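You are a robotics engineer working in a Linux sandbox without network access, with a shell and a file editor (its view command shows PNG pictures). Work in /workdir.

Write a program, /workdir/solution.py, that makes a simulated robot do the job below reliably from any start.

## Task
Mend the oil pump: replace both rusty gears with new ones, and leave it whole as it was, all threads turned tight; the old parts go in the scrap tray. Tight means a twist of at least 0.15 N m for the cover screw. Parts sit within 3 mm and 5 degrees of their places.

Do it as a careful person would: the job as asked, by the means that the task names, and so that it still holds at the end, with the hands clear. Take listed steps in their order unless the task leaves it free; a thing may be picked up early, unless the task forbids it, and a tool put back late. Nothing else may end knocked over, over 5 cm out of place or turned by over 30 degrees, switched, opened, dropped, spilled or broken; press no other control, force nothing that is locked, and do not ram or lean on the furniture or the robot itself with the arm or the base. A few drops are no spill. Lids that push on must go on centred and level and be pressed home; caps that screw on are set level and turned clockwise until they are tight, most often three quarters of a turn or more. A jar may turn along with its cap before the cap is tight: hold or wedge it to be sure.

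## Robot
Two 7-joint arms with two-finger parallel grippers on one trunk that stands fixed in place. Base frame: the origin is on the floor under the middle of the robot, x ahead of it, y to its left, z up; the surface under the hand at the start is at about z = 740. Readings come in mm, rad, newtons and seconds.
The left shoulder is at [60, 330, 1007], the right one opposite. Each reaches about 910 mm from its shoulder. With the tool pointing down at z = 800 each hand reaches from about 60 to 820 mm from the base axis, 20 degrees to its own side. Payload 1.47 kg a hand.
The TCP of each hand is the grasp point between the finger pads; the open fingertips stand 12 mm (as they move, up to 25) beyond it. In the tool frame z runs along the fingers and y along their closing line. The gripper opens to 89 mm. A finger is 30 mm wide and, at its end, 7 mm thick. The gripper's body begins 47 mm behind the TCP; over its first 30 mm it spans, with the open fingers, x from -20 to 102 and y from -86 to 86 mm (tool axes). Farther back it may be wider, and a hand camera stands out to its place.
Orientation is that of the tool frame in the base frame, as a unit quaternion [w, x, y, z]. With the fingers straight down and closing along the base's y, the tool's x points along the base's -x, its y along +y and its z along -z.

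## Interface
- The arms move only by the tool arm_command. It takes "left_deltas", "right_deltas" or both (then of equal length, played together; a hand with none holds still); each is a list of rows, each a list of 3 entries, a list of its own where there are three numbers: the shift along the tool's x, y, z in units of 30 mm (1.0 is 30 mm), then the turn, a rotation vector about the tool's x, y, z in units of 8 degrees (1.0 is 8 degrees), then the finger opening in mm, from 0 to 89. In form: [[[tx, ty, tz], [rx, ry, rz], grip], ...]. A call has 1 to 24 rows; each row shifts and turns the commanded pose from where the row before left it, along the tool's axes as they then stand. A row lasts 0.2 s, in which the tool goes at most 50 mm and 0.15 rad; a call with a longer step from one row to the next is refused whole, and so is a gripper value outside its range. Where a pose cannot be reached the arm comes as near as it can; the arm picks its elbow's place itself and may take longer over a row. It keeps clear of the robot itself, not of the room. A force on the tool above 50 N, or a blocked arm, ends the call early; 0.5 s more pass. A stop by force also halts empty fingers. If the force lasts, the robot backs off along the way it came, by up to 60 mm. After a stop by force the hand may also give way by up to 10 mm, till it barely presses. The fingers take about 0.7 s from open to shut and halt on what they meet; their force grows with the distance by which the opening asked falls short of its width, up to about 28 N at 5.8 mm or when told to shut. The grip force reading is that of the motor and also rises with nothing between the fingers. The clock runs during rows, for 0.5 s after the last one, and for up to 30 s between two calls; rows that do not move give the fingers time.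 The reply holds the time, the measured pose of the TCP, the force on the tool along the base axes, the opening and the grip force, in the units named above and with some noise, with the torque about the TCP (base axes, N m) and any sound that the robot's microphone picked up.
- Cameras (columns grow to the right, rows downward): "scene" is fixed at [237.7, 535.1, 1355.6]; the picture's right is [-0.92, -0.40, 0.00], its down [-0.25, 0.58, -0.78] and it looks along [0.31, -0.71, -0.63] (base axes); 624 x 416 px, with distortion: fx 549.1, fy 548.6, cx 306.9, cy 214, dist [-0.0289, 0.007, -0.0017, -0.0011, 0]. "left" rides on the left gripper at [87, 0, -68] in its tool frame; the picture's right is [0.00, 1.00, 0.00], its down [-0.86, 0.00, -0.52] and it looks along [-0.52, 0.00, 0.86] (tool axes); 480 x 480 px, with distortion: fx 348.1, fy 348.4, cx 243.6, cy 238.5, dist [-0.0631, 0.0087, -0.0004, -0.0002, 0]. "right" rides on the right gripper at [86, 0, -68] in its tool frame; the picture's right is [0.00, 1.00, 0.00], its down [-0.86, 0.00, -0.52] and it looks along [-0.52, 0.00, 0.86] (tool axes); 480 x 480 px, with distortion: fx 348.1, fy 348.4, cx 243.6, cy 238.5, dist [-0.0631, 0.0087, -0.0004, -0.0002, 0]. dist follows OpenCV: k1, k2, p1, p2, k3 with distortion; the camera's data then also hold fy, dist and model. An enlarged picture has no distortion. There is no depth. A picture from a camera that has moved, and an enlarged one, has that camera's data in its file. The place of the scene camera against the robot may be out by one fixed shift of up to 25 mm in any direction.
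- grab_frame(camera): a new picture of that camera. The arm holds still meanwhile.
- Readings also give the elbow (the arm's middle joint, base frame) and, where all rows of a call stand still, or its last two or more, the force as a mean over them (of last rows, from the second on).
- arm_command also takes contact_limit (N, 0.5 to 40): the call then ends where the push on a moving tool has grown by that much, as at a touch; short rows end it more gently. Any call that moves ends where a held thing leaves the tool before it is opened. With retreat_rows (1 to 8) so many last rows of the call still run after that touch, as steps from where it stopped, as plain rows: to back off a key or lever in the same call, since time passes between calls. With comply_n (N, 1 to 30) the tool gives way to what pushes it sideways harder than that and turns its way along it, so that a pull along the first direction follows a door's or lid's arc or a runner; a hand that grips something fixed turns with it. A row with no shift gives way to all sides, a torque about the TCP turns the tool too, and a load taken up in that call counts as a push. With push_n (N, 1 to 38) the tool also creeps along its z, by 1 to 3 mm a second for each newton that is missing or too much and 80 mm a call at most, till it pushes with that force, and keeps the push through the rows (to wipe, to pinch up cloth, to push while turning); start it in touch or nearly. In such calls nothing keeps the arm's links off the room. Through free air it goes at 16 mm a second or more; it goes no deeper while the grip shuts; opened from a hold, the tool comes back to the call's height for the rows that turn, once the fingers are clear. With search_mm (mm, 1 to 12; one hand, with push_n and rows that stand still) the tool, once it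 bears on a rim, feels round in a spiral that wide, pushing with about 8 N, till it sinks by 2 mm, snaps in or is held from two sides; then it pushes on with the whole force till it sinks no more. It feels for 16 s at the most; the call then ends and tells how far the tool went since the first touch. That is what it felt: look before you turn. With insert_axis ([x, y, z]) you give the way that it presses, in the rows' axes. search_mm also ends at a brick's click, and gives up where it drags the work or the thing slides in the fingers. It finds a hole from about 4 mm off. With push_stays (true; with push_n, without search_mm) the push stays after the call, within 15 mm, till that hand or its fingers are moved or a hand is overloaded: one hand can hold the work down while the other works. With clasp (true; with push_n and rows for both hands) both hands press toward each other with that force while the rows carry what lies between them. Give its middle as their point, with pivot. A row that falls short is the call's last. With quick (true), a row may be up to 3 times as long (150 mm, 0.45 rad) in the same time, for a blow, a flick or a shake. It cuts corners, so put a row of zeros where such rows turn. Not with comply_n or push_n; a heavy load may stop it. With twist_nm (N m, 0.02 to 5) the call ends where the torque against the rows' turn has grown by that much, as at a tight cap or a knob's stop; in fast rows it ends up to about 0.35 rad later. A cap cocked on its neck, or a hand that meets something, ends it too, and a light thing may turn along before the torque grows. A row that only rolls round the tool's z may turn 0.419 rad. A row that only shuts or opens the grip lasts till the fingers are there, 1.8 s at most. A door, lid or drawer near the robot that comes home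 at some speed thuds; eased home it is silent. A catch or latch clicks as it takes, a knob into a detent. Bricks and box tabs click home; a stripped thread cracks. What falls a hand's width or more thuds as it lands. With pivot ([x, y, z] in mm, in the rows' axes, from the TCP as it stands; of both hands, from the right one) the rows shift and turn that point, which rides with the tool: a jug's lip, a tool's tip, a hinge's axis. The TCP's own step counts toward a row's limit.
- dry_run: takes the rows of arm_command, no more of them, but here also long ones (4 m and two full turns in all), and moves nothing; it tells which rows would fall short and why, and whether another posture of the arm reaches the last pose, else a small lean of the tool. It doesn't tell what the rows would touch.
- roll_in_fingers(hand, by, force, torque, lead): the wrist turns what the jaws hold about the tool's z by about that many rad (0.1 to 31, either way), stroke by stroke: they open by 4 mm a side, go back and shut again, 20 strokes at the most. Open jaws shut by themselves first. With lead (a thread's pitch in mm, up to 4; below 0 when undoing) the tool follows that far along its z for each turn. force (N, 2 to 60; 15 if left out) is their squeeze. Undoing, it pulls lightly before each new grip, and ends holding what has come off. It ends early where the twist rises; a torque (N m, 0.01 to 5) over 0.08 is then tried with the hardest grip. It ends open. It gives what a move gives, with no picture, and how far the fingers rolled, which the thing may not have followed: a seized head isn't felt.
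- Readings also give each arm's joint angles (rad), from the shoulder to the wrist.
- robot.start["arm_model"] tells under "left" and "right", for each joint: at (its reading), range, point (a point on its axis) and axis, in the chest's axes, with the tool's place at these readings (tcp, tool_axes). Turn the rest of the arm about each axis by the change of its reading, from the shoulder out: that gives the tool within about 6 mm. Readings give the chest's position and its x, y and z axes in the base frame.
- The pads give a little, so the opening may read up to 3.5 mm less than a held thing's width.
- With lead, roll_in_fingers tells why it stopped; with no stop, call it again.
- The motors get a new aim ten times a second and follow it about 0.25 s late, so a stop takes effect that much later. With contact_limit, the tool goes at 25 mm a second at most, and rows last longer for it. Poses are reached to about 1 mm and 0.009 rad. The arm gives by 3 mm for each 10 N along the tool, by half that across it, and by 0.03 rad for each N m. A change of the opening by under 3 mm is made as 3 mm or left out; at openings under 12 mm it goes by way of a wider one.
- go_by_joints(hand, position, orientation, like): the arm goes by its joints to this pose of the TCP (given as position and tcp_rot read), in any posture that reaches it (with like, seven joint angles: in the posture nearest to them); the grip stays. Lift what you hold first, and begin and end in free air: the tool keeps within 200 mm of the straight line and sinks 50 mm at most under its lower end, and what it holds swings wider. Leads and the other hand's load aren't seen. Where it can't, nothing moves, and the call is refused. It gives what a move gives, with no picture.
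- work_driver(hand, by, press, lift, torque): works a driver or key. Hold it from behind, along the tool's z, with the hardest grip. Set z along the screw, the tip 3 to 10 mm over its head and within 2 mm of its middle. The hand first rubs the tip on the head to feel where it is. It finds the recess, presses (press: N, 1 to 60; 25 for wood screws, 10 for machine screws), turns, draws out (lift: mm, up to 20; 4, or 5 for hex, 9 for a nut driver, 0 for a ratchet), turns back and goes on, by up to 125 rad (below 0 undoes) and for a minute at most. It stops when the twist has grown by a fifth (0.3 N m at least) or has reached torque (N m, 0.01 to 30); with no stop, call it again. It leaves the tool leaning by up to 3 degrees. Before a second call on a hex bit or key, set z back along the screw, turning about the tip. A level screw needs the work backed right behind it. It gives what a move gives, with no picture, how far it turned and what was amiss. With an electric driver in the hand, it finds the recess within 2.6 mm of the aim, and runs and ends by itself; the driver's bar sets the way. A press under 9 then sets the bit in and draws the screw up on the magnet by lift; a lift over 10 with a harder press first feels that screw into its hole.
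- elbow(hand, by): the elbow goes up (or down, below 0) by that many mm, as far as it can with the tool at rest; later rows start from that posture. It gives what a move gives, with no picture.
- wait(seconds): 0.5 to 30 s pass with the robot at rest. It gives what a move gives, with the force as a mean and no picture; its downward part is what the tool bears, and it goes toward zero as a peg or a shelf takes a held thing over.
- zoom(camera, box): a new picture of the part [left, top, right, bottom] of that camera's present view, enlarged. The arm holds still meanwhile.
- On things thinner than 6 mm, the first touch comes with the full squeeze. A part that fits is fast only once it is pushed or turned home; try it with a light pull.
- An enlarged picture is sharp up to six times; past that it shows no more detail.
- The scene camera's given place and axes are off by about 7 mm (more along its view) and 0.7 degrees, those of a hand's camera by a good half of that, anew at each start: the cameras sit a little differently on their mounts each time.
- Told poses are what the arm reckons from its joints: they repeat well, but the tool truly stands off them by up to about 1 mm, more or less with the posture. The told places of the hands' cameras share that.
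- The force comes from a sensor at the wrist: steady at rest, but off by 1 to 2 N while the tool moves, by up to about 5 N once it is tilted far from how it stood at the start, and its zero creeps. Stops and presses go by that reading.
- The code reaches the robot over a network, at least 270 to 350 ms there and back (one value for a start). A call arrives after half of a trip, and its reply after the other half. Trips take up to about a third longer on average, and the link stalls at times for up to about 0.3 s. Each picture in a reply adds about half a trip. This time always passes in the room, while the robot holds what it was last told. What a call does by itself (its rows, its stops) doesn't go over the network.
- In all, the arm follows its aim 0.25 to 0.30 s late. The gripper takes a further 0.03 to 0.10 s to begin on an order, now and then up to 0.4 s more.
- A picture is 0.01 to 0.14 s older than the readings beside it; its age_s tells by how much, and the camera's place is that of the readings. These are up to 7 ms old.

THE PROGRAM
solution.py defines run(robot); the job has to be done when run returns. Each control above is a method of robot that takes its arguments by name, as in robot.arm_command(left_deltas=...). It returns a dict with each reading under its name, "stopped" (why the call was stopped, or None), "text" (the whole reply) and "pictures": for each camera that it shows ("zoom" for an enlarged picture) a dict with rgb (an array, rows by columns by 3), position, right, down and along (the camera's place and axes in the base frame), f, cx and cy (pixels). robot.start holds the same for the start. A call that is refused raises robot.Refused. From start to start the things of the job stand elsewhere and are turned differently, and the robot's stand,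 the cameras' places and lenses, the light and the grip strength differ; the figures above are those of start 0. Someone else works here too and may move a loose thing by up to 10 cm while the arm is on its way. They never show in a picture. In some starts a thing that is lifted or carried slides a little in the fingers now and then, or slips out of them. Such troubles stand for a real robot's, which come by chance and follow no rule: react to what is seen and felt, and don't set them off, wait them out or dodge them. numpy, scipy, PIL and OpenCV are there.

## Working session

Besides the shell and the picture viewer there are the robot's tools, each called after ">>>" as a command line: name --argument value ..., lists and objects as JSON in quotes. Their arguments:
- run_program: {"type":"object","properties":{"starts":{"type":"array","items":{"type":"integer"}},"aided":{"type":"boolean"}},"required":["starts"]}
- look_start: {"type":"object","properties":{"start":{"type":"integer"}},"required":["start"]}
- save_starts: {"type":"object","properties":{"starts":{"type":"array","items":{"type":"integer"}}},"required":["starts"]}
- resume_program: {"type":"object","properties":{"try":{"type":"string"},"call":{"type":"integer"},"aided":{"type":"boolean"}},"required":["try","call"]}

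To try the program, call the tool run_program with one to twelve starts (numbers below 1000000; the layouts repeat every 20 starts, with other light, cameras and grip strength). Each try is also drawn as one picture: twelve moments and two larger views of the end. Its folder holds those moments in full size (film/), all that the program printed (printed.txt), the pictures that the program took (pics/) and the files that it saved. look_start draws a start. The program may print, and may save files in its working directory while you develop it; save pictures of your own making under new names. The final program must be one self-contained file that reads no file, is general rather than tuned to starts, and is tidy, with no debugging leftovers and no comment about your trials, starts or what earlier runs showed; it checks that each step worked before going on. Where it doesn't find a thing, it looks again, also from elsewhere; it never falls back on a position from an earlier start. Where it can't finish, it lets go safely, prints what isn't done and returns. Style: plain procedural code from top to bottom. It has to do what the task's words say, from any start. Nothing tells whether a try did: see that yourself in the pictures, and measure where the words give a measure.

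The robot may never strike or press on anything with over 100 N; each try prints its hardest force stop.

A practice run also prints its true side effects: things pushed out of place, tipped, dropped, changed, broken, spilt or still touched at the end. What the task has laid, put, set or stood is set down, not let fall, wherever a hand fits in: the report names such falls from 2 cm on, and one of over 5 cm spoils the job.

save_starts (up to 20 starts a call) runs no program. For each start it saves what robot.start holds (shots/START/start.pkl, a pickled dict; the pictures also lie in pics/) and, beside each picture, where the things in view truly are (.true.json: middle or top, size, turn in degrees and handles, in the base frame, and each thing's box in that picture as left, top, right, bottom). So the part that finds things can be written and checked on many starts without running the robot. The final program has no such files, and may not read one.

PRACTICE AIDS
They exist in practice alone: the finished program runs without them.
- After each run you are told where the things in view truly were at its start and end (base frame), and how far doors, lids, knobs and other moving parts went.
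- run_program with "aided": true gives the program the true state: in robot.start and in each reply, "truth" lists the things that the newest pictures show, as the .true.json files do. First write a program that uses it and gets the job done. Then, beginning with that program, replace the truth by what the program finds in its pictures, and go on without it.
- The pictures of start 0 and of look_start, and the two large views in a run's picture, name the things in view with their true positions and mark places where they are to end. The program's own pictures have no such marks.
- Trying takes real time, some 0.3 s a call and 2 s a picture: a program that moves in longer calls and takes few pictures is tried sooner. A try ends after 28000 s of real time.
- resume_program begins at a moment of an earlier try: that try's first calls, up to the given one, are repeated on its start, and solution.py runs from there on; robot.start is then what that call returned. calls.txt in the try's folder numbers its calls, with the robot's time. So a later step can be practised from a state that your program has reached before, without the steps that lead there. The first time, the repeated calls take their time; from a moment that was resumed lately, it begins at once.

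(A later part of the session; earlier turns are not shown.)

>>> run_program --starts '[128,129,130,131,132,133,134,135,136,137,138,139]' --aided true

```text
start 128: the program ran to its end; ended at 967 s after 407 calls; force stops 0; side effects: none; picture: runs/044_start128/film.png
truly, at the start (base frame, mm): new gear middle [688.0, -145.0, 764.0], turned -126.0 degrees; new gear middle [539.0, -268.0, 764.0], turned 143.0 degrees; wear plate middle [600.0, -20.0, 799.0], turned -90.0 degrees; pump cover middle [600.0, -20.0, 817.0], turned -90.0 degrees; cover screw middle [600.0, 24.0, 806.0], turned -90.0 degrees; cover screw middle [600.0, -64.0, 806.0], turned -90.0 degrees; scrap tray top [558.0, 162.0, 744.0], turned -79.0 degrees; hex key middle [438.0, -142.0, 788.0], turned -65.0 degrees; key block middle [438.0, -142.0, 760.0], turned -65.0 degrees; scrap tray middle [558.0, 162.0, 755.0], turned -79.0 degrees; gear block middle [611.0, -249.0, 755.0], turned -94.0 degrees
truly, at the end (base frame, mm): wear plate middle [600.0, -20.0, 799.0], turned -91.0 degrees; rusty gear middle [545.0, 134.0, 768.0], turned -90.0 degrees; rusty gear middle [571.0, 190.0, 768.0], turned -72.0 degrees; scrap tray top [558.0, 162.0, 744.0], turned -79.0 degrees; hex key middle [441.0, -145.0, 788.0], turned -65.0 degrees; copper bearing shell middle [578.0, 390.0, 760.0], turned 180.0 degrees; key block middle [441.0, -145.0, 760.0], turned -65.0 degrees
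Setback: the plate has left the fingers.
The pump is mended.

start 129: the program ran to its end; ended at 886 s after 363 calls; force stops 0; side effects: none; picture: runs/044_start129/film.png
truly, at the start (base frame, mm): new gear middle [697.0, 48.0, 764.0], turned 51.0 degrees; new gear middle [683.0, -62.0, 764.0], turned -125.0 degrees; wear plate middle [600.0, 30.0, 799.0], turned -90.0 degrees; pump cover middle [600.0, 30.0, 817.0], turned -90.0 degrees; cover screw middle [600.0, 74.0, 806.0], turned -90.0 degrees; cover screw middle [600.0, -14.0, 806.0], turned -90.0 degrees; scrap tray top [524.0, 257.0, 744.0], turned -100.0 degrees; hex key middle [418.0, -149.0, 788.0], turned -118.0 degrees; key block middle [418.0, -149.0, 760.0], turned -118.0 degrees; gear block middle [590.0, -145.0, 755.0], turned -90.0 degrees; scrap tray middle [524.0, 257.0, 755.0], turned -100.0 degrees; rod flange nut middle [490.0, 460.0, 746.0], turned -73.0 degrees; copper bearing shell middle [578.0, 440.0, 760.0], turned 180.0 degrees
truly, at the end (base frame, mm): new gear middle [600.0, 45.0, 788.0], turned -90.0 degrees; wear plate middle [601.0, 30.0, 799.0], turned -90.0 degrees; pump cover middle [600.0, 29.0, 817.0], turned -90.0 degrees; cover screw middle [600.0, 74.0, 806.0], turned 70.0 degrees; cover screw middle [600.0, -14.0, 806.0], turned 130.0 degrees; rusty gear middle [512.0, 284.0, 768.0], turned -59.0 degrees; rusty gear middle [538.0, 230.0, 768.0], turned -42.0 degrees; scrap tray top [524.0, 257.0, 744.0], turned -100.0 degrees; hex key middle [419.0, -149.0, 788.0], turned -117.0 degrees; key block middle [419.0, -149.0, 760.0], turned -118.0 degrees; scrap tray middle [524.0, 257.0, 755.0], turned -100.0 degrees; copper bearing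 shell middle [578.0, 440.0, 760.0], turned 180.0 degrees
The pump is mended.

start 130: the program ran to its end; ended at 1980 s after 737 calls; force stops 3, the hardest at 50 N; side effects: none; picture: runs/044_start130/film.png
truly, at the start (base frame, mm): new gear middle [629.0, -396.0, 764.0], turned -104.0 degrees; new gear middle [700.0, -294.0, 764.0], turned -23.0 degrees; wear plate middle [600.0, -120.0, 799.0], turned -90.0 degrees; pump cover middle [600.0, -120.0, 817.0], turned -90.0 degrees; cover screw middle [600.0, -76.0, 806.0], turned -90.0 degrees; cover screw middle [600.0, -164.0, 806.0], turned -90.0 degrees; scrap tray top [679.0, 31.0, 744.0], turned -84.0 degrees; hex key middle [443.0, -379.0, 788.0], turned -114.0 degrees; rod flange nut middle [490.0, 310.0, 746.0], turned -73.0 degrees; copper bearing shell middle [578.0, 290.0, 760.0], turned 180.0 degrees; key block middle [443.0, -379.0, 760.0], turned -114.0 degrees; silver bearing shell middle [622.0, 290.0, 760.0], turned 180.0 degrees; scrap tray middle [679.0, 31.0, 755.0], turned -84.0 degrees; rod flange nut middle [490.0, 370.0, 746.0], turned -90.0 degrees; shell board middle [600.0, 325.0, 751.0], turned -180.0 degrees; short wrist pin middle [600.0, 365.0, 757.0], turned -90.0 degrees
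truly, at the end (base frame, mm): new gear middle [563.0, 76.0, 764.0], turned -102.0 degrees; new gear middle [700.0, -294.0, 764.0], turned -23.0 degrees; wear plate middle [466.0, -175.0, 743.0], turned -90.0 degrees; pump cover middle [479.0, 63.0, 755.0], turned -60.0 degrees; cover screw middle [458.0, 101.0, 760.0], turned 48.0 degrees; cover screw middle [502.0, 24.0, 760.0], turned -120.0 degrees; rusty gear middle [600.0, -105.0, 788.0], turned -90.0 degrees; rusty gear middle [661.0, 53.0, 768.0], turned -42.0 degrees; scrap tray top [679.0, 31.0, 744.0], turned -84.0 degrees; hex key middle [443.0, -379.0, 788.0], turned -114.0 degrees; key block middle [444.0, -379.0, 760.0], turned -114.0 degrees; rod flange nut middle [490.0, 370.0, 746.0], turned -90.0 degrees; rod flange nut middle [490.0, 310.0, 746.0], turned -73.0 degrees
Setback: the old gear 1 has left the fingers.
Setback: the old gear 1 is not to be seen.
Setback: the old gear 1 is not to be seen.
Setback: the old gear 1 is not to be seen.
Setback: the old gear 1 is not to be seen.
Setback: the old gear 1 is not to be seen.
Setback: the old gear 1 is not to be seen.
Setback: the old gear 1 is not to be seen.
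Setback: the old gear 1 is not to be seen.
Setback: no hand has room to take the old gear 2.
Setback: the new gear 1 does not go in.
Setback: the new gear 1 does not go in.
Setback: the right hand was stopped on its way (stopped in row 6 (right hand): the force on the tool passed its limit at 50 N (the readings are from after the stop); the commanded pose is now the measured one).
Setback: the right hand was stopped on its way (stopped in row 7 (right hand): the force on the tool passed its limit at 50 N (the readings are from after the stop); the commanded pose is now the measured one).
Setback: the new gear 1 does not go in.
Setback: the new gear 1 does not go in.
Setback: the new gear 1 does not go in.
Setback: the right hand was stopped on its way (stopped in row 6 (right hand): the force on the tool passed its limit at 50 N (the readings are from after the stop); the commanded pose is now the measured one).
Setback: the new gear 1 does not go in.
Not done: put the first old gear in the tray; fit the first new gear; fit the second new gear; fit the wear plate; fit the cover; take the key again; tighten the first screw; tighten the second screw; put the key away.

start 131: the program ran to its end; ended at 1006 s after 419 calls; force stops 0; side effects: none; picture: runs/044_start131/film.png
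truly, at the start (base frame, mm): new gear middle [757.0, 0.0, 764.0], turned -151.0 degrees; new gear middle [538.0, -23.0, 758.0], turned 146.0 degrees; wear plate middle [650.0, 30.0, 799.0], turned -90.0 degrees; pump cover middle [650.0, 30.0, 817.0], turned -90.0 degrees; cover screw middle [650.0, 74.0, 806.0], turned -90.0 degrees; cover screw middle [650.0, -14.0, 806.0], turned -90.0 degrees; scrap tray top [724.0, 236.0, 744.0], turned -93.0 degrees; hex key middle [511.0, -151.0, 788.0], turned -118.0 degrees; key block middle [511.0, -151.0, 760.0], turned -118.0 degrees; gear block middle [640.0, -145.0, 755.0], turned -90.0 degrees; rod flange nut middle [540.0, 460.0, 746.0], turned -73.0 degrees; scrap tray middle [724.0, 236.0, 755.0], turned -93.0 degrees; copper bearing shell middle [628.0, 440.0, 760.0], turned 180.0 degrees
truly, at the end (base frame, mm): wear plate middle [651.0, 30.0, 799.0], turned -89.0 degrees; pump cover middle [650.0, 29.0, 817.0], turned -88.0 degrees; cover screw middle [650.0, 74.0, 806.0], turned 63.0 degrees; cover screw middle [650.0, -14.0, 806.0], turned 8.0 degrees; rusty gear middle [709.0, 261.0, 768.0], turned -59.0 degrees; rusty gear middle [741.0, 211.0, 768.0], turned -42.0 degrees; scrap tray top [724.0, 236.0, 744.0], turned -93.0 degrees; rod flange nut middle [540.0, 460.0, 746.0], turned -73.0 degrees; hex key middle [512.0, -151.0, 788.0], turned -118.0 degrees; rod flange nut middle [540.0, 520.0, 746.0], turned -90.0 degrees
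The pump is mended.

start 132: the program ran to its end; ended at 1297 s after 620 calls; force stops 0; side effects: none; picture: runs/044_start132/film.png
truly, at the start (base frame, mm): new gear middle [584.0, 78.0, 764.0], turned 119.0 degrees; new gear middle [579.0, 9.0, 764.0], turned -105.0 degrees; wear plate middle [500.0, 80.0, 799.0], turned -90.0 degrees; pump cover middle [500.0, 80.0, 817.0], turned -90.0 degrees; cover screw middle [500.0, 124.0, 806.0], turned -90.0 degrees; cover screw middle [500.0, 36.0, 806.0], turned -90.0 degrees; scrap tray top [575.0, 230.0, 744.0], turned -82.0 degrees; hex key middle [353.0, -40.0, 788.0], turned -128.0 degrees; key block middle [353.0, -40.0, 760.0], turned -128.0 degrees; gear block middle [490.0, -95.0, 755.0], turned -90.0 degrees; scrap tray middle [575.0, 230.0, 755.0], turned -82.0 degrees; copper bearing shell middle [478.0, 490.0, 760.0], turned 180.0 degrees; rod flange nut middle [390.0, 510.0, 746.0], turned -73.0 degrees; silver bearing shell middle [522.0, 490.0, 760.0], turned 180.0 degrees
truly, at the end (base frame, mm): new gear middle [500.0, 95.0, 788.0], turned -162.0 degrees; new gear middle [500.0, 65.0, 788.0], turned 73.0 degrees; wear plate middle [500.0, 80.0, 799.0], turned -90.0 degrees; pump cover middle [500.0, 80.0, 817.0], turned -90.0 degrees; cover screw middle [500.0, 124.0, 806.0], turned 132.0 degrees; cover screw middle [500.0, 36.0, 806.0], turned -134.0 degrees; rusty gear middle [589.0, 257.0, 768.0], turned -59.0 degrees; rusty gear middle [561.0, 203.0, 768.0], turned -72.0 degrees; scrap tray top [575.0, 230.0, 744.0], turned -82.0 degrees; rod flange nut middle [390.0, 510.0, 746.0], turned -73.0 degrees; copper bearing shell middle [478.0, 490.0, 760.0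], turned 180.0 degrees; rod flange nut middle [390.0, 570.0, 746.0], turned -90.0 degrees; silver bearing shell middle [522.0, 490.0, 760.0], turned 180.0 degrees; shell board middle [500.0, 525.0, 751.0], turned -180.0 degrees; short wrist pin middle [500.0, 565.0, 757.0], turned -90.0 degrees
Setback: the screw does not come out.
Setback: the new gear 2 has left the fingers.
The pump is mended.

start 133: the program ran to its end; ended at 925 s after 398 calls; force stops 0; side effects: none; picture: runs/044_start133/film.png
truly, at the start (base frame, mm): new gear middle [702.0, -276.0, 764.0], turned -156.0 degrees; new gear middle [482.0, -95.0, 758.0], turned 37.0 degrees; wear plate middle [600.0, -70.0, 799.0], turned -90.0 degrees; pump cover middle [600.0, -70.0, 817.0], turned -90.0 degrees; cover screw middle [600.0, -26.0, 806.0], turned -90.0 degrees; cover screw middle [600.0, -114.0, 806.0], turned -90.0 degrees; scrap tray top [533.0, 115.0, 744.0], turned -104.0 degrees; hex key middle [413.0, -312.0, 788.0], turned -89.0 degrees; key block middle [413.0, -312.0, 760.0], turned -89.0 degrees; gear block middle [590.0, -245.0, 755.0], turned -90.0 degrees; scrap tray middle [533.0, 115.0, 755.0], turned -104.0 degrees; rod flange nut middle [490.0, 360.0, 746.0], turned -73.0 degrees
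truly, at the end (base frame, mm): new gear middle [600.0, -55.0, 788.0], turned -162.0 degrees; new gear middle [600.0, -85.0, 788.0], turned -72.0 degrees; wear plate middle [600.0, -70.0, 799.0], turned -90.0 degrees; pump cover middle [600.0, -69.0, 817.0], turned -90.0 degrees; cover screw middle [600.0, -26.0, 806.0], turned 8.0 degrees; cover screw middle [600.0, -114.0, 806.0], turned 122.0 degrees; rusty gear middle [522.0, 143.0, 768.0], turned -59.0 degrees; rusty gear middle [544.0, 86.0, 768.0], turned -42.0 degrees; scrap tray top [533.0, 115.0, 744.0], turned -104.0 degrees; hex key middle [413.0, -313.0, 788.0], turned -89.0 degrees; key block middle [413.0, -313.0, 760.0], turned -89.0 degrees; copper bearing shell middle [578.0, 340.0, 760.0], turned 180.0 degrees
The pump is mended.

start 134: the program ran to its end; ended at 927 s after 410 calls; force stops 0; side effects: none; picture: runs/044_start134/film.png
truly, at the start (base frame, mm): new gear middle [415.0, 70.0, 764.0], turned 180.0 degrees; new gear middle [604.0, -122.0, 764.0], turned 124.0 degrees; wear plate middle [500.0, 80.0, 799.0], turned -90.0 degrees; pump cover middle [500.0, 80.0, 817.0], turned -90.0 degrees; cover screw middle [500.0, 124.0, 806.0], turned -90.0 degrees; cover screw middle [500.0, 36.0, 806.0], turned -90.0 degrees; scrap tray top [415.0, 251.0, 744.0], turned 33.0 degrees; hex key middle [316.0, -71.0, 788.0], turned -103.0 degrees; gear block middle [490.0, -95.0, 755.0], turned -90.0 degrees; key block middle [316.0, -71.0, 760.0], turned -103.0 degrees; scrap tray middle [415.0, 251.0, 755.0], turned 33.0 degrees; copper bearing shell middle [478.0, 490.0, 760.0], turned 180.0 degrees; rod flange nut middle [390.0, 510.0, 746.0], turned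 -73.0 degrees; silver bearing shell middle [522.0, 490.0, 760.0], turned 180.0 degrees; shell board middle [500.0, 525.0, 751.0], turned -180.0 degrees; leaflet middle [819.0, 101.0, 873.0], turned -90.0 degrees
truly, at the end (base frame, mm): wear plate middle [500.0, 80.0, 799.0], turned -90.0 degrees; pump cover middle [500.0, 79.0, 817.0], turned -90.0 degrees; cover screw middle [500.0, 124.0, 806.0], turned 59.0 degrees; cover screw middle [500.0, 36.0, 806.0], turned 105.0 degrees; rusty gear middle [427.0, 278.0, 768.0], turned -55.0 degrees; rusty gear middle [403.0, 221.0, 768.0], turned -72.0 degrees; scrap tray top [415.0, 251.0, 744.0], turned 33.0 degrees; rod flange nut middle [390.0, 510.0, 746.0], turned -73.0 degrees; scrap tray middle [415.0, 251.0, 755.0], turned 33.0 degrees; shell board middle [500.0, 525.0, 751.0], turned -180.0 degrees; hex key middle [316.0, -71.0, 788.0], turned -103.0 degrees
The pump is mended.

start 135: the program ran to its end; ended at 978 s after 406 calls; force stops 0; side effects: none; picture: runs/044_start135/film.png
truly, at the start (base frame, mm): new gear middle [747.0, -223.0, 764.0], turned 90.0 degrees; new gear middle [742.0, -100.0, 758.0], turned 99.0 degrees; wear plate middle [650.0, 30.0, 799.0], turned -90.0 degrees; pump cover middle [650.0, 30.0, 817.0], turned -90.0 degrees; cover screw middle [650.0, 74.0, 806.0], turned -90.0 degrees; cover screw middle [650.0, -14.0, 806.0], turned -90.0 degrees; scrap tray top [698.0, 214.0, 744.0], turned -61.0 degrees; hex key middle [503.0, -83.0, 788.0], turned -93.0 degrees; key block middle [503.0, -83.0, 760.0], turned -93.0 degrees; gear block middle [660.0, -125.0, 755.0], turned -84.0 degrees; scrap tray middle [698.0, 214.0, 755.0], turned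 -61.0 degrees; rod flange nut middle [540.0, 460.0, 746.0], turned -73.0 degrees; copper bearing shell middle [628.0, 440.0, 760.0], turned 180.0 degrees; silver bearing shell middle [672.0, 440.0, 760.0], turned 180.0 degrees
truly, at the end (base frame, mm): new gear middle [650.0, 45.0, 788.0], turned 163.0 degrees; wear plate middle [651.0, 30.0, 799.0], turned -90.0 degrees; pump cover middle [650.0, 29.0, 817.0], turned -90.0 degrees; cover screw middle [650.0, 74.0, 806.0], turned 73.0 degrees; cover screw middle [650.0, -14.0, 806.0], turned 69.0 degrees; rusty gear middle [702.0, 243.0, 768.0], turned -60.0 degrees; rusty gear middle [695.0, 184.0, 768.0], turned -72.0 degrees; scrap tray top [698.0, 214.0, 744.0], turned -61.0 degrees; rod flange nut middle [540.0, 460.0, 746.0], turned -73.0 degrees; rod flange nut middle [540.0, 520.0, 746.0], turned -90.0 degrees
The pump is mended.

start 136: the program ran to its end; ended at 941 s after 398 calls; force stops 0; side effects: none; picture: runs/044_start136/film.png
truly, at the start (base frame, mm): new gear middle [419.0, -161.0, 764.0], turned 3.0 degrees; new gear middle [655.0, -297.0, 764.0], turned 159.0 degrees; wear plate middle [500.0, -70.0, 799.0], turned -90.0 degrees; pump cover middle [500.0, -70.0, 817.0], turned -90.0 degrees; cover screw middle [500.0, -26.0, 806.0], turned -90.0 degrees; cover screw middle [500.0, -114.0, 806.0], turned -90.0 degrees; scrap tray top [491.0, 88.0, 744.0], turned -117.0 degrees; scrap tray middle [491.0, 88.0, 755.0], turned -117.0 degrees; hex key middle [310.0, -149.0, 788.0], turned -76.0 degrees; gear block middle [561.0, -258.0, 755.0], turned -64.0 degrees; key block middle [310.0, -149.0, 760.0], turned -76.0 degrees; copper bearing shell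 middle [478.0, 340.0, 760.0], turned 180.0 degrees; rod flange nut middle [390.0, 360.0, 746.0], turned -73.0 degrees; silver bearing shell middle [522.0, 340.0, 760.0], turned 180.0 degrees; shell board middle [500.0, 375.0, 751.0], turned -180.0 degrees
truly, at the end (base frame, mm): new gear middle [500.0, -85.0, 788.0], turned -72.0 degrees; wear plate middle [500.0, -70.0, 799.0], turned -90.0 degrees; pump cover middle [500.0, -70.0, 817.0], turned -90.0 degrees; cover screw middle [500.0, -26.0, 806.0], turned 100.0 degrees; cover screw middle [500.0, -114.0, 806.0], turned 129.0 degrees; scrap tray top [491.0, 88.0, 744.0], turned -117.0 degrees; hex key middle [311.0, -150.0, 788.0], turned -77.0 degrees; copper bearing shell middle [478.0, 340.0, 760.0], turned 180.0 degrees; shell board middle [500.0, 375.0, 751.0], turned -180.0 degrees; key block middle [311.0, -150.0, 760.0], turned -76.0 degrees; silver bearing shell middle [522.0, 340.0, 760.0], turned 180.0 degrees
The pump is mended.

start 137: the program ran to its end; ended at 1001 s after 414 calls; force stops 0; side effects: none; picture: runs/044_start137/film.png
truly, at the start (base frame, mm): new gear middle [496.0, -327.0, 764.0], turned -110.0 degrees; new gear middle [419.0, -121.0, 764.0], turned -47.0 degrees; wear plate middle [500.0, -70.0, 799.0], turned -90.0 degrees; pump cover middle [500.0, -70.0, 817.0], turned -90.0 degrees; cover screw middle [500.0, -26.0, 806.0], turned -90.0 degrees; cover screw middle [500.0, -114.0, 806.0], turned -90.0 degrees; scrap tray top [443.0, 136.0, 744.0], turned -118.0 degrees; hex key middle [317.0, -305.0, 788.0], turned -91.0 degrees; key block middle [317.0, -305.0, 760.0], turned -91.0 degrees; gear block middle [490.0, -245.0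, 755.0], turned -90.0 degrees; scrap tray middle [443.0, 136.0, 755.0], turned -118.0 degrees; copper bearing shell middle [478.0, 340.0, 760.0], turned 180.0 degrees; rod flange nut middle [390.0, 360.0, 746.0], turned -73.0 degrees; silver bearing shell middle [522.0, 340.0, 760.0], turned 180.0 degrees
truly, at the end (base frame, mm): new gear middle [500.0, -55.0, 788.0], turned -126.0 degrees; new gear middle [500.0, -85.0, 788.0], turned 109.0 degrees; wear plate middle [500.0, -70.0, 799.0], turned -91.0 degrees; pump cover middle [500.0, -69.0, 817.0], turned -91.0 degrees; cover screw middle [500.0, -26.0, 806.0], turned 65.0 degrees; cover screw middle [500.0, -114.0, 806.0], turned -173.0 degrees; rusty gear middle [440.0, 167.0, 768.0], turned -60.0 degrees; rusty gear middle [447.0, 107.0, 768.0], turned -42.0 degrees; scrap tray top [443.0, 136.0, 744.0], turned -118.0 degrees; hex key middle [317.0, -307.0, 788.0], turned -91.0 degrees; key block middle [317.0, -307.0, 760.0], turned -91.0 degrees; rod flange nut middle [390.0, 420.0, 746.0], turned -90.0 degrees; rod flange nut middle [390.0, 360.0, 746.0], turned -73.0 degrees; copper bearing shell middle [478.0, 340.0, 760.0], turned 180.0 degrees; short wrist pin middle [500.0, 415.0, 757.0], turned -90.0 degrees; shell board middle [500.0, 375.0, 751.0], turned -180.0 degrees
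Setback: the new gear 2 is no longer where it was.
The pump is mended.

start 138: the program ran to its end; ended at 995 s after 505 calls; force stops 0; side effects: none; picture: runs/044_start138/film.png
truly, at the start (base frame, mm): new gear middle [511.0, -178.0, 761.0], turned 10.0 degrees; new gear middle [471.0, -348.0, 758.0], turned 152.0 degrees; wear plate middle [550.0, -70.0, 799.0], turned -90.0 degrees; pump cover middle [550.0, -70.0, 817.0], turned -90.0 degrees; cover screw middle [550.0, -26.0, 806.0], turned -90.0 degrees; cover screw middle [550.0, -114.0, 806.0], turned -90.0 degrees; scrap tray top [486.0, 70.0, 744.0], turned -75.0 degrees; scrap tray middle [486.0, 70.0, 755.0], turned -75.0 degrees; hex key middle [367.0, -283.0, 788.0], turned -79.0 degrees; copper bearing shell middle [528.0, 340.0, 760.0], turned 180.0 degrees; rod flange nut middle [440.0, 360.0, 746.0], turned -73.0 degrees; silver bearing shell middle [572.0, 340.0, 760.0], turned 180.0 degrees; key block middle [367.0, -283.0, 760.0], turned -79.0 degrees; shell board middle [550.0, 375.0, 751.0], turned -180.0 degrees; short wrist pin middle [550.0, 415.0, 757.0], turned -90.0 degrees; gear block middle [534.0, -264.0, 755.0], turned -117.0 degrees
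truly, at the end (base frame, mm): new gear middle [550.0, -55.0, 788.0], turned 52.0 degrees; new gear middle [550.0, -85.0, 788.0], turned -143.0 degrees; wear plate middle [488.0, 184.0, 743.0], turned -29.0 degrees; pump cover middle [613.0, 84.0, 755.0], turned -60.0 degrees; cover screw middle [591.0, 123.0, 760.0], turned 177.0 degrees; cover screw middle [635.0, 45.0, 760.0], turned -123.0 degrees; rusty gear middle [510.0, 51.0, 768.0], turned -90.0 degrees; scrap tray top [486.0, 70.0, 744.0], turned -75.0 degrees; hex key middle [368.0, -282.0, 788.0], turned -78.0 degrees; key block middle [367.0, -282.0, 760.0], turned -79.0 degrees; copper bearing shell middle [528.0, 340.0, 760.0], turned 180.0 degrees; shell board middle [550.0, 375.0, 751.0], turned -180.0 degrees; gear block middle [534.0, -264.0, 755.0], turned -116.0 degrees; silver bearing shell middle [572.0, 340.0, 760.0], turned 180.0 degrees
Setback: could not take the plate: the fingers shut to 0 mm.
Setback: could not take the plate: the fingers shut to 0 mm.
Setback: could not take the plate: the fingers shut to 0 mm.
Setback: could not take the plate: the fingers shut to 0 mm.
Setback: could not take the plate: the fingers shut to 0 mm.
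Setback: could not take the plate: the fingers shut to 0 mm.
Setback: the plate is no longer where it was.
Setback: could not take the plate: the fingers shut to 0 mm.
Setback: could not take the plate: the fingers shut to 0 mm.
Not done: fit the wear plate; fit the cover; take the key again; tighten the first screw; tighten the second screw; put the key away.

start 139: the program ran to its end; ended at 863 s after 356 calls; force stops 0; side effects: none; picture: runs/044_start139/film.png
truly, at the start (base frame, mm): new gear middle [682.0, -100.0, 764.0], turned -131.0 degrees; new gear middle [501.0, -11.0, 764.0], turned -162.0 degrees; wear plate middle [600.0, -20.0, 799.0], turned -90.0 degrees; pump cover middle [600.0, -20.0, 817.0], turned -90.0 degrees; cover screw middle [600.0, 24.0, 806.0], turned -90.0 degrees; cover screw middle [600.0, -64.0, 806.0], turned -90.0 degrees; scrap tray top [620.0, 202.0, 744.0], turned -102.0 degrees; hex key middle [458.0, -203.0, 788.0], turned -82.0 degrees; key block middle [458.0, -203.0, 760.0], turned -82.0 degrees; gear block middle [590.0, -195.0, 755.0], turned -90.0 degrees; scrap tray middle [620.0, 202.0, 755.0], turned -102.0 degrees; rod flange nut middle [490.0, 410.0, 746.0], turned -73.0 degrees; copper bearing shell middle [578.0, 390.0, 760.0], turned 180.0 degrees; silver bearing shell middle [622.0, 390.0, 760.0], turned 180.0 degrees; rod flange nut middle [490.0, 470.0, 746.0], turned -90.0 degrees; shell board middle [600.0, 425.0, 751.0], turned -180.0 degrees
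truly, at the end (base frame, mm): wear plate middle [600.0, -20.0, 799.0], turned -90.0 degrees; pump cover middle [600.0, -19.0, 817.0], turned -91.0 degrees; cover screw middle [600.0, 24.0, 806.0], turned -54.0 degrees; cover screw middle [600.0, -64.0, 806.0], turned 6.0 degrees; rusty gear middle [609.0, 230.0, 768.0], turned -59.0 degrees; rusty gear middle [633.0, 175.0, 768.0], turned -42.0 degrees; scrap tray top [620.0, 202.0, 744.0], turned -102.0 degrees; hex key middle [458.0, -204.0, 788.0], turned -82.0 degrees; rod flange nut middle [490.0, 410.0, 746.0], turned -73.0 degrees; rod flange nut middle [490.0, 470.0, 746.0], turned -90.0 degrees; key block middle [458.0, -204.0, 760.0], turned -82.0 degrees; copper bearing shell middle [578.0, 390.0, 760.0], turned 180.0 degrees
The pump is mended.
```

```bash
cd /workdir && python3 dev/sm.py 044 | cut -c1-900; cat dev/lg.sh dev/mv.sh
```

```text
## 044_start128 ['The pump is mended.']  967.1 #407 END real 1890
  s9 hold KEY 0.83 [0.1, 0.1, 3.1, -0.2, 0.1, -0.0]; s9 hold KEY 0.80 [-0.3, -0.0, 2.3, 0.1, 1.1, -0.0]; s19  555.9 #251 STOP stopped in row 13 (right hand): the held thing left the tool; the commanded pose is now the measured one; s19 Setback: the plate has left the fingers.; s22 hold KEY 0.83 [0.3, 0.0, 4.7, -0.0, 0.7, -0.0]; s23 hold KEY 0.89 [-0.1, -0.0, 4.0, 0.0, -0.1, 0.1]; s23 hold KEY 0.92 [-0.2, -0.0, 5.7, 0.4, -0.6, -0.1]; s24 hold KEY 0.73 [-0.0, 0.0, 4.0, -0.1, 0.3, -0.0]
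  bites 36 missed 5; takes 12; snug ['True T 0.36', 'True T 0.30'] rises ['0.3', '1.8', '6.1', '8.2', '-0.2', '7.5', '6.9', '3.6', '-0.6', '7.1', '6.5', '5.5', '-0.3']
## 044_start129 ['The pump is mended.']  885.5 #363 END real 1654
  s18 press new gear 2 x4
  bites 36 missed 0; takes 11; snug ['True T 0.38', 'True T 0.45'] rises ['-0.0', '7.4', '-0.2', '8.0', '6.7', '-0.9', '7.0', '-0.5']
## 044_start130 ['Not done: put the first old gear in the tray; fit the first new gear; fit the second new gear; fit the wear plate; fit the cover; take the key again; tighten the first screw; tighten the second screw; put the key away.'] 1980.2 #737 END real 3654
  s9 hold KEY 0.85 [-0.0, 0.0, 2.5, -0.1, -0.1, 0.1]; s9 hold KEY 0.90 [-0.1, -0.0, 5.2, 0.1, 0.2, -0.0]; s15  443.5 #188 STOP stopped in row 1 (left hand): the held thing left the tool; the commanded pose is now the measured one; s15 Setback: the old gear 1 has left the fingers.; s15 Setback: the old gear 1 is not to be seen.; s15 Setback: the old gear 1 is not to be seen.; s15 Setback: the old gear 1 is not to be seen.; s15 Setback: the old gear 1 is not to be seen.; s15 Setback: the old gear 1 is not to be seen.; s15 Setback: the old gear 1 is not to be seen.; s15 Setback: the old gear 1 is not to be seen.; s15 Setback: the old gear 1 is not to be seen.; s16 Setback: no hand has room to take the old gear 2.; s16 low measure_loose tray TRAY 0.50; s17 press new gear 1 x29; s17 Setback: the new gear 1 does not go in.; s17 press new gear 1 x29; s17 Setback: the new gear 1 does not go in.;
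  bites 19 missed 2; takes 6; snug [] rises ['0.1', '1.0', '4.3', '7.2', '-0.3', '7.0']
## 044_start131 ['The pump is mended.'] 1005.4 #419 END real 1886
  s16 hold GEAR 0.28 [-1.7, -0.3, 1.6, 0.3, -1.6, -3.0]; s16 low measure_loose tray TRAY 0.49; s20 low measure_pump PUMP_PLATED 0.50
  bites 36 missed 2; takes 14; snug ['True T 0.40', 'True T 0.37'] rises ['-0.0', '0.8', '7.0', '0.1', '7.1', '7.0', '-0.6', '7.1', '3.9', '-0.1']
## 044_start132 ['The pump is mended.'] 1297.0 #620 END real 2483
  s10 hold KEY 0.69 [-0.1, 0.1, 2.9, -0.1, 0.2, -0.0]; s10 Setback: the screw does not come out.; s18  719.2 #371 STOP stopped in row 4 (left hand): the held thing left the tool; the commanded pose is now the measured one; s18 Setback: the new gear 2 has left the fingers.; s22 press key x4; s22 hold KEY 0.76 [-0.1, 0.0, 4.4, -0.1, 0.0, -0.0]; s23 hold KEY 0.82 [-0.0, -0.0, 5.4, 0.2, -0.0, 0.1]; s23 hold KEY 0.80 [0.0, 0.0, 2.5, -0.2, 0.2, -0.0]; s23 hold KEY 0.76 [-0.0, 0.0, 8.0, -0.0, -0.4, -0.1]
  bites 38 missed 6; takes 16; snug ['True T 0.36', 'True T 0.31'] rises ['-0.3', '7.7', '-0.4', '2.3', '5.5', '7.1', '7.1', '7.1', '7.1', '7.1', '7.0', '7.1', '7.0', '7.1', '7.1', '7.0', '7.1', '7.0', '7.0', '7.0', '6.5', '7.4', '2.4', '-0.1', '7.6', '5.6', '4.5', '1.3', '0.6']
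## 044_start133 ['The pump is mended.']  924.8 #398 END real 1717
  s16 hold GEAR 0.38 [-1.0, -0.2, 1.5, 0.1, -1.8, 2.7]
  bites 36 missed 2; takes 13; snug ['True T 0.37', 'True T 0.41'] rises ['0.2', '7.8', '-0.1', '4.0', '7.3', '7.1', '-0.3', '8.0', '7.4', '0.8']
## 044_start134 ['The pump is mended.']  926.8 #410 END real 1770
  s9 hold KEY 0.82 [-0.3, 0.0, 3.7, -0.0, -0.1, -0.1]; s9 hold KEY 0.81 [-0.0, -0.1, 3.3, 0.3, -0.1, 0.0]; s9 hold KEY 0.82 [-0.2, 0.0, 3.2, -0.2, 0.3, 0.0]; s10 press key x4; s11 hold KEY 0.82 [-0.1, 0.0, 5.5, 0.0, 0.2, 0.2]; s16 hold GEAR 0.44 [-4.1, 0.0, 4.0, 0.1, -4.2, 3.4]; s23 hold KEY 0.79 [0.0, 0.0, 4.2, -0.1, -0.3, 0.0]; s23 hold KEY 0.79 [0.2, 0.0, 3.9, 0.0, 0.1, -0.0]
  bites 36 missed 7; takes 11; snug ['True T 0.33', 'True T 0.38'] rises ['0.0', '0.8', '2.5', '6.7', '7.4', '-0.2', '1.4', '7.9', '6.9', '-0.6', '-0.6', '7.0', '4.3', '0.2', '-0.6']
## 044_start135 ['The pump is mended.']  978.1 #406 END real 1789
  s16 hold GEAR 0.38 [-0.1, -0.4, 1.2, 0.2, -1.0, 2.5]
  bites 36 missed 0; takes 14; snug ['True T 0.31', 'True T 0.37'] rises ['0.0', '8.0', '-0.1', '7.9', '6.6', '-1.0', '6.7', '-0.6']
## 044_start136 ['The pump is mended.']  941.0 #398 END real 1834
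  s9 hold KEY 0.84 [0.4, -0.1, 8.4, -0.1, -0.4, 0.2]; s9 press key x4; s9 hold KEY 0.83 [0.6, -0.0, 2.7, 0.0, -0.2, -0.0]; s9 hold KEY 0.87 [-0.2, 0.0, 6.4, 0.1, -0.9, -0.0]; s10 hold KEY 0.86 [-0.2, 0.1, 5.1, -0.2, -0.2, -0.1]; s10 hold KEY 0.85 [-0.0, -0.0, 2.4, -0.0, 0.2, 0.0]; s11 press key x4; s22 hold KEY 0.83 [-0.0, -0.1, 5.1, 0.3, -0.3, 0.0]; s23 press key x6
  bites 36 missed 6; takes 11; snug ['True T 0.41', 'True T 0.34'] rises ['0.1', '0.9', '5.9', '7.3', '-0.1', '0.7', '4.8', '7.3', '7.1', '6.4', '-0.3', '6.7', '4.2', '-0.7']
## 044_start137 ['The pump is mended.'] 1001.0 #414 END real 1819
  s18 low measure_loose new gear 2 GEAR 0.13; s18 Setback: the new gear 2 is no longer where it was.; s22 press key x4; s22 press key x4
  bites 37 missed 2; takes 13; snug ['True T 0.38', 'True T 0.39'] rises ['-0.0', '2.4', '7.2', '-0.5', '7.7', '7.5', '3.3', '0.0', '8.6', '1.5']
## 044_start138 ['Not done: fit the wear plate; fit the cover; take the key again; tighten the first screw; tighten the second screw; put the key away.']  995.2 #505 END real 1605
  s11 press key x4; s16 hold GEAR 0.39 [-4.5, -0.2, 4.7, 0.1, -4.2, -2.5]; s18 press new gear 2 x4; s19 Setback: could not take the plate: the fingers shut to 0 mm.; s19 Setback: could not take the plate: the fingers shut to 0 mm.; s19 Setback: could not take the plate: the fingers shut to 0 mm.; s19 Setback: could not take the plate: the fingers shut to 0 mm.; s19 Setback: could not take the plate: the fingers shut to 0 mm.; s19 Setback: could not take the plate: the fingers shut to 0 mm.; s19 low measure_loose plate PLATE 0.12; s19 Setback: the plate is no longer where it was.; s19 Setback: could not take the plate: the fingers shut to 0 mm.; s19 Setback: could not take the plate: the fingers shut to 0 mm.
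  bites 19 missed 0; takes 11; snug [] rises ['-0.1', '6.5', '-0.5', '8.2']
## 044_start139 ['The pump is mended.']  862.9 #356 END real 1657
  s10 hold KEY 0.86 [-0.0, 0.0, 2.8, -0.1, 0.1, 0.0]; s16 hold GEAR 0.35 [-1.1, -0.0, 1.4, 0.2, -1.4, -0.5]; s22 hold KEY 0.81 [-0.0, -0.0, 5.7, -0.0, -0.5, -0.1]; s23 hold KEY 0.87 [0.1, 0.0, 7.3, -0.2, -0.1, 0.1]
  bites 36 missed 3; takes 10; snug ['True T 0.40', 'True T 0.33'] rises ['0.4', '7.6', '0.2', '7.4', '7.5', '7.3', '-0.2', '-0.4', '8.8', '5.5', '1.3']
#!/bin/bash
# lg.sh run [from-step [to-step]] : compact log
f=/workdir/runs/$1/log.txt; [ -f $f ] || f=/workdir/runs/$1/printed.txt
sed -n "/== step ${2:-0} /,/== step ${3:-99} /p" $f | grep -v "truth\|measure_pump\|  HEAD pic" | sed -E 's/ +/ /g; s/pic \[[0-9, ]*\] //; s/stopped in row//; s/the commanded pose.*//; s/ [0-9.]+s$//; s/ n $//' | cut -c1-${W:-170}
#!/bin/bash
awk -v a=$2 -v b=$3 '{n=substr($2,2)+0} n>=a && n<=b' /workdir/runs/$1/moves.txt | sed -E 's/ +/ /g; s/ (left|right) arm_//; s/stopped in row/STOP/; s/\((left|right) hand\)//; s/; the commanded.*//; s/the torque grew by the amount asked/twist/; s/the force on the tool changed by as much as was asked/touch/; s/contact_limit/cl/; s/, /,/g' | cut -c1-${W:-200}
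```

```bash
cd /workdir && awk '/== step 13/,/== step 14/' runs/044_start138/log.txt | cut -c1-260 | head -30; awk '/== step 19/,/END/' runs/044_start138/log.txt | cut -c1-260 | head -50
```

```text
 512.8 #223 == step 13 lay_aside ('plate',) real 906
 517.8 #226    measure_pump  PUMP_PLATED pic [45] share 0.65 [548.5, -70.4, 739.5] yaw -89.3 tilt 0.0 n   0.0s
 517.8 #226         truth [('rusty gear', [550.0, -85.0, 788.0], -72.0, 0), ('rusty gear', [550.0, -55.0, 788.0], -90.0, 0)]
 524.8 #229    take plate by right opening 70 w 54.1 lean 0 hold [-0.2  0.  23. ]
 530.9 #232    measure_hold  PLATE pic [46] share 0.79 [372.9, 166.4, 770.9] yaw -29.9 tilt 0.9 n [0.38, -0.3, -0.79, -0.28, 0.72, 0.29]  0.1s
 530.9 #232         truth [('wear plate', [374.0, 168.0, 774.0], -30.0, 0), ('scrap tray', [486.0, 70.0, 755.0], -75.0, 0)]
 536.1 #235    rest_on at [372. 168. 763.] dz -0.2 lean 0
 536.1 #235 == step 14 note_old_gears () real 945
 638.3 #294 == step 19 fit_lid ('plate',) real 1112
 643.5 #297    measure_loose plate PLATE pic [58] share 0.75 [371.6, 167.5, 739.1] yaw -29.7 tilt 0.0 n   0.0s
 643.5 #297         truth [('wear plate', [373.0, 169.0, 743.0], -30.0, 0), ('rusty gear', [463.0, 88.0, 768.0], -42.0, 0)]
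Setback: could not take the plate: the fingers shut to 0 mm.
 660.0 #307    measure_loose tray TRAY pic [59] share 0.72 [484.2, 68.1, 738.0] yaw -75.0 tilt 0.0 n   0.0s
 660.0 #307         truth [('scrap tray', [486.0, 70.0, 755.0], -75.0, 0), ('rusty gear', [463.0, 88.0, 768.0], -42.0, 0)]
 679.5 #319    match_resting plate PLATE pic [63, 64] share 0.83 [387.1, 196.0, 739.0] yaw 151.2 tilt 0.0 n   0.3s
 679.5 #319         truth [('wear plate', [389.0, 198.0, 743.0], -29.0, 0), ('rusty gear', [463.0, 88.0, 768.0], -42.0, 0)]
 679.5 #319    note_place plate [387.1, 196.0, 740.0] yaw -28.8 tilt 0.0 fitted False
 683.5 #322    measure_loose plate PLATE pic [65] share 0.76 [387.5, 196.7, 739.4] yaw -28.8 tilt 0.0 n   0.0s
 683.5 #322         truth [('wear plate', [389.0, 198.0, 743.0], -29.0, 0), ('rusty gear', [463.0, 88.0, 768.0], -42.0, 0)]
Setback: could not take the plate: the fingers shut to 0 mm.
 719.5 #344    match_resting plate PLATE pic [70, 71] share 0.83 [387.5, 196.9, 739.2] yaw 151.4 tilt 0.0 n   0.2s
 719.5 #344         truth [('wear plate', [389.0, 199.0, 743.0], -29.0, 0), ('rusty gear', [463.0, 88.0, 768.0], -42.0, 0)]
 719.5 #344    note_place plate [387.5, 196.9, 740.0] yaw -28.6 tilt 0.0 fitted False
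 728.2 #348    measure_loose plate PLATE pic [72] share 0.80 [388.6, 196.8, 738.8] yaw -28.7 tilt 0.0 n   0.0s
 728.2 #348         truth [('wear plate', [389.0, 199.0, 743.0], -29.0, 0), ('rusty gear', [463.0, 88.0, 768.0], -42.0, 0)]
Setback: could not take the plate: the fingers shut to 0 mm.
 746.1 #359    measure_loose tray TRAY pic [73, 74] share 0.67 [484.9, 67.6, 739.0] yaw -74.8 tilt 0.0 n   0.1s
 746.1 #359         truth [('scrap tray', [486.0, 70.0, 755.0], -75.0, 0), ('rusty gear', [463.0, 88.0, 768.0], -42.0, 0)]
 765.5 #371    match_resting plate PLATE pic [77, 78] share 0.79 [391.6, 205.2, 738.9] yaw 157.7 tilt 0.0 n   0.2s
 765.5 #371         truth [('wear plate', [393.0, 208.0, 743.0], -22.0, 0), ('rusty gear', [463.0, 88.0, 768.0], -42.0, 0)]
 765.5 #371    note_place plate [391.6, 205.2, 740.0] yaw -22.3 tilt 0.0 fitted False
 769.4 #374    measure_loose plate PLATE pic [79] share 0.80 [391.9, 205.2, 738.6] yaw -22.3 tilt 0.0 n   0.0s
 769.4 #374         truth [('wear plate', [393.0, 208.0, 743.0], -22.0, 0), ('rusty gear', [463.0, 88.0, 768.0], -42.0, 0)]
Setback: could not take the plate: the fingers shut to 0 mm.
 785.2 #384    measure_loose tray TRAY pic [80, 81] share 0.66 [485.0, 67.5, 739.3] yaw -74.7 tilt 0.0 n   0.1s
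 785.2 #384         truth [('scrap tray', [486.0, 70.0, 755.0], -75.0, 0), ('rusty gear', [510.0, 51.0, 768.0], -90.0, 0)]
 804.5 #396    match_resting plate PLATE pic [84, 85] share 0.78 [405.5, 232.0, 738.8] yaw 151.8 tilt 0.0 n   0.2s
 804.5 #396         truth [('wear plate', [407.0, 234.0, 743.0], -28.0, 0), ('rod flange nut', [440.0, 360.0, 746.0], -73.0, 0)]
 804.5 #396    note_place plate [405.5, 232.0, 740.0] yaw -28.2 tilt 0.0 fitted False
 808.4 #399    measure_loose plate PLATE pic [86] share 0.80 [405.8, 231.8, 738.6] yaw -28.3 tilt 0.0 n   0.0s
 808.4 #399         truth [('wear plate', [407.0, 234.0, 743.0], -28.0, 0), ('rod flange nut', [440.0, 360.0, 746.0], -73.0, 0)]
Setback: could not take the plate: the fingers shut to 0 mm.
 844.4 #421    match_resting plate PLATE pic [91, 92] share 0.79 [406.3, 233.9, 739.0] yaw 152.2 tilt 0.0 n   0.2s
 844.4 #421         truth [('wear plate', [407.0, 236.0, 743.0], -28.0, 0), ('rod flange nut', [440.0, 360.0, 746.0], -73.0, 0)]
 844.4 #421    note_place plate [406.3, 233.9, 740.0] yaw -27.8 tilt 0.0 fitted False
 851.6 #424    measure_loose plate PLATE pic [93] share 0.74 [405.3, 235.3, 738.7] yaw -27.6 tilt 0.0 n   0.0s
 851.6 #424         truth [('wear plate', [407.0, 236.0, 743.0], -28.0, 0), ('rod flange nut', [440.0, 360.0, 746.0], -73.0, 0)]
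Setback: could not take the plate: the fingers shut to 0 mm.
 892.2 #449    match_resting plate PLATE pic [98, 99] share 0.82 [411.8, 247.3, 739.1] yaw 152.8 tilt 0.0 n   0.2s
 892.2 #449         truth [('wear plate', [414.0, 250.0, 743.0], -27.0, 0), ('rod flange nut', [440.0, 360.0, 746.0], -73.0, 0)]
 892.2 #449    note_place plate [411.8, 247.3, 740.0] yaw -27.2 tilt 0.0 fitted False
 899.5 #452    measure_loose plate PLATE pic [100] share 0.12 [411.1, 261.2, 741.1] yaw -27.1 tilt 0.0 n   0.0s
 899.5 #452         truth [('rod flange nut', [440.0, 360.0, 746.0], -73.0, 0), ('wear plate', [491.0, 190.0, 743.0], -27.0, 0)]
 899.5 #452    measure_loose plate False
Setback: the plate is no longer where it was.
 930.1 #471    match_resting plate PLATE pic [105, 106] share 0.80 [489.2, 188.0, 738.6] yaw 152.8 tilt 0.0 n   0.2s
 930.1 #471         truth [('wear plate', [491.0, 190.0, 743.0], -27.0, 0), ('rusty gear', [463.0, 88.0, 768.0], -42.0, 0)]
 930.1 #471    note_place plate [489.2, 188.0, 740.0] yaw -27.2 tilt 0.0 fitted False
```

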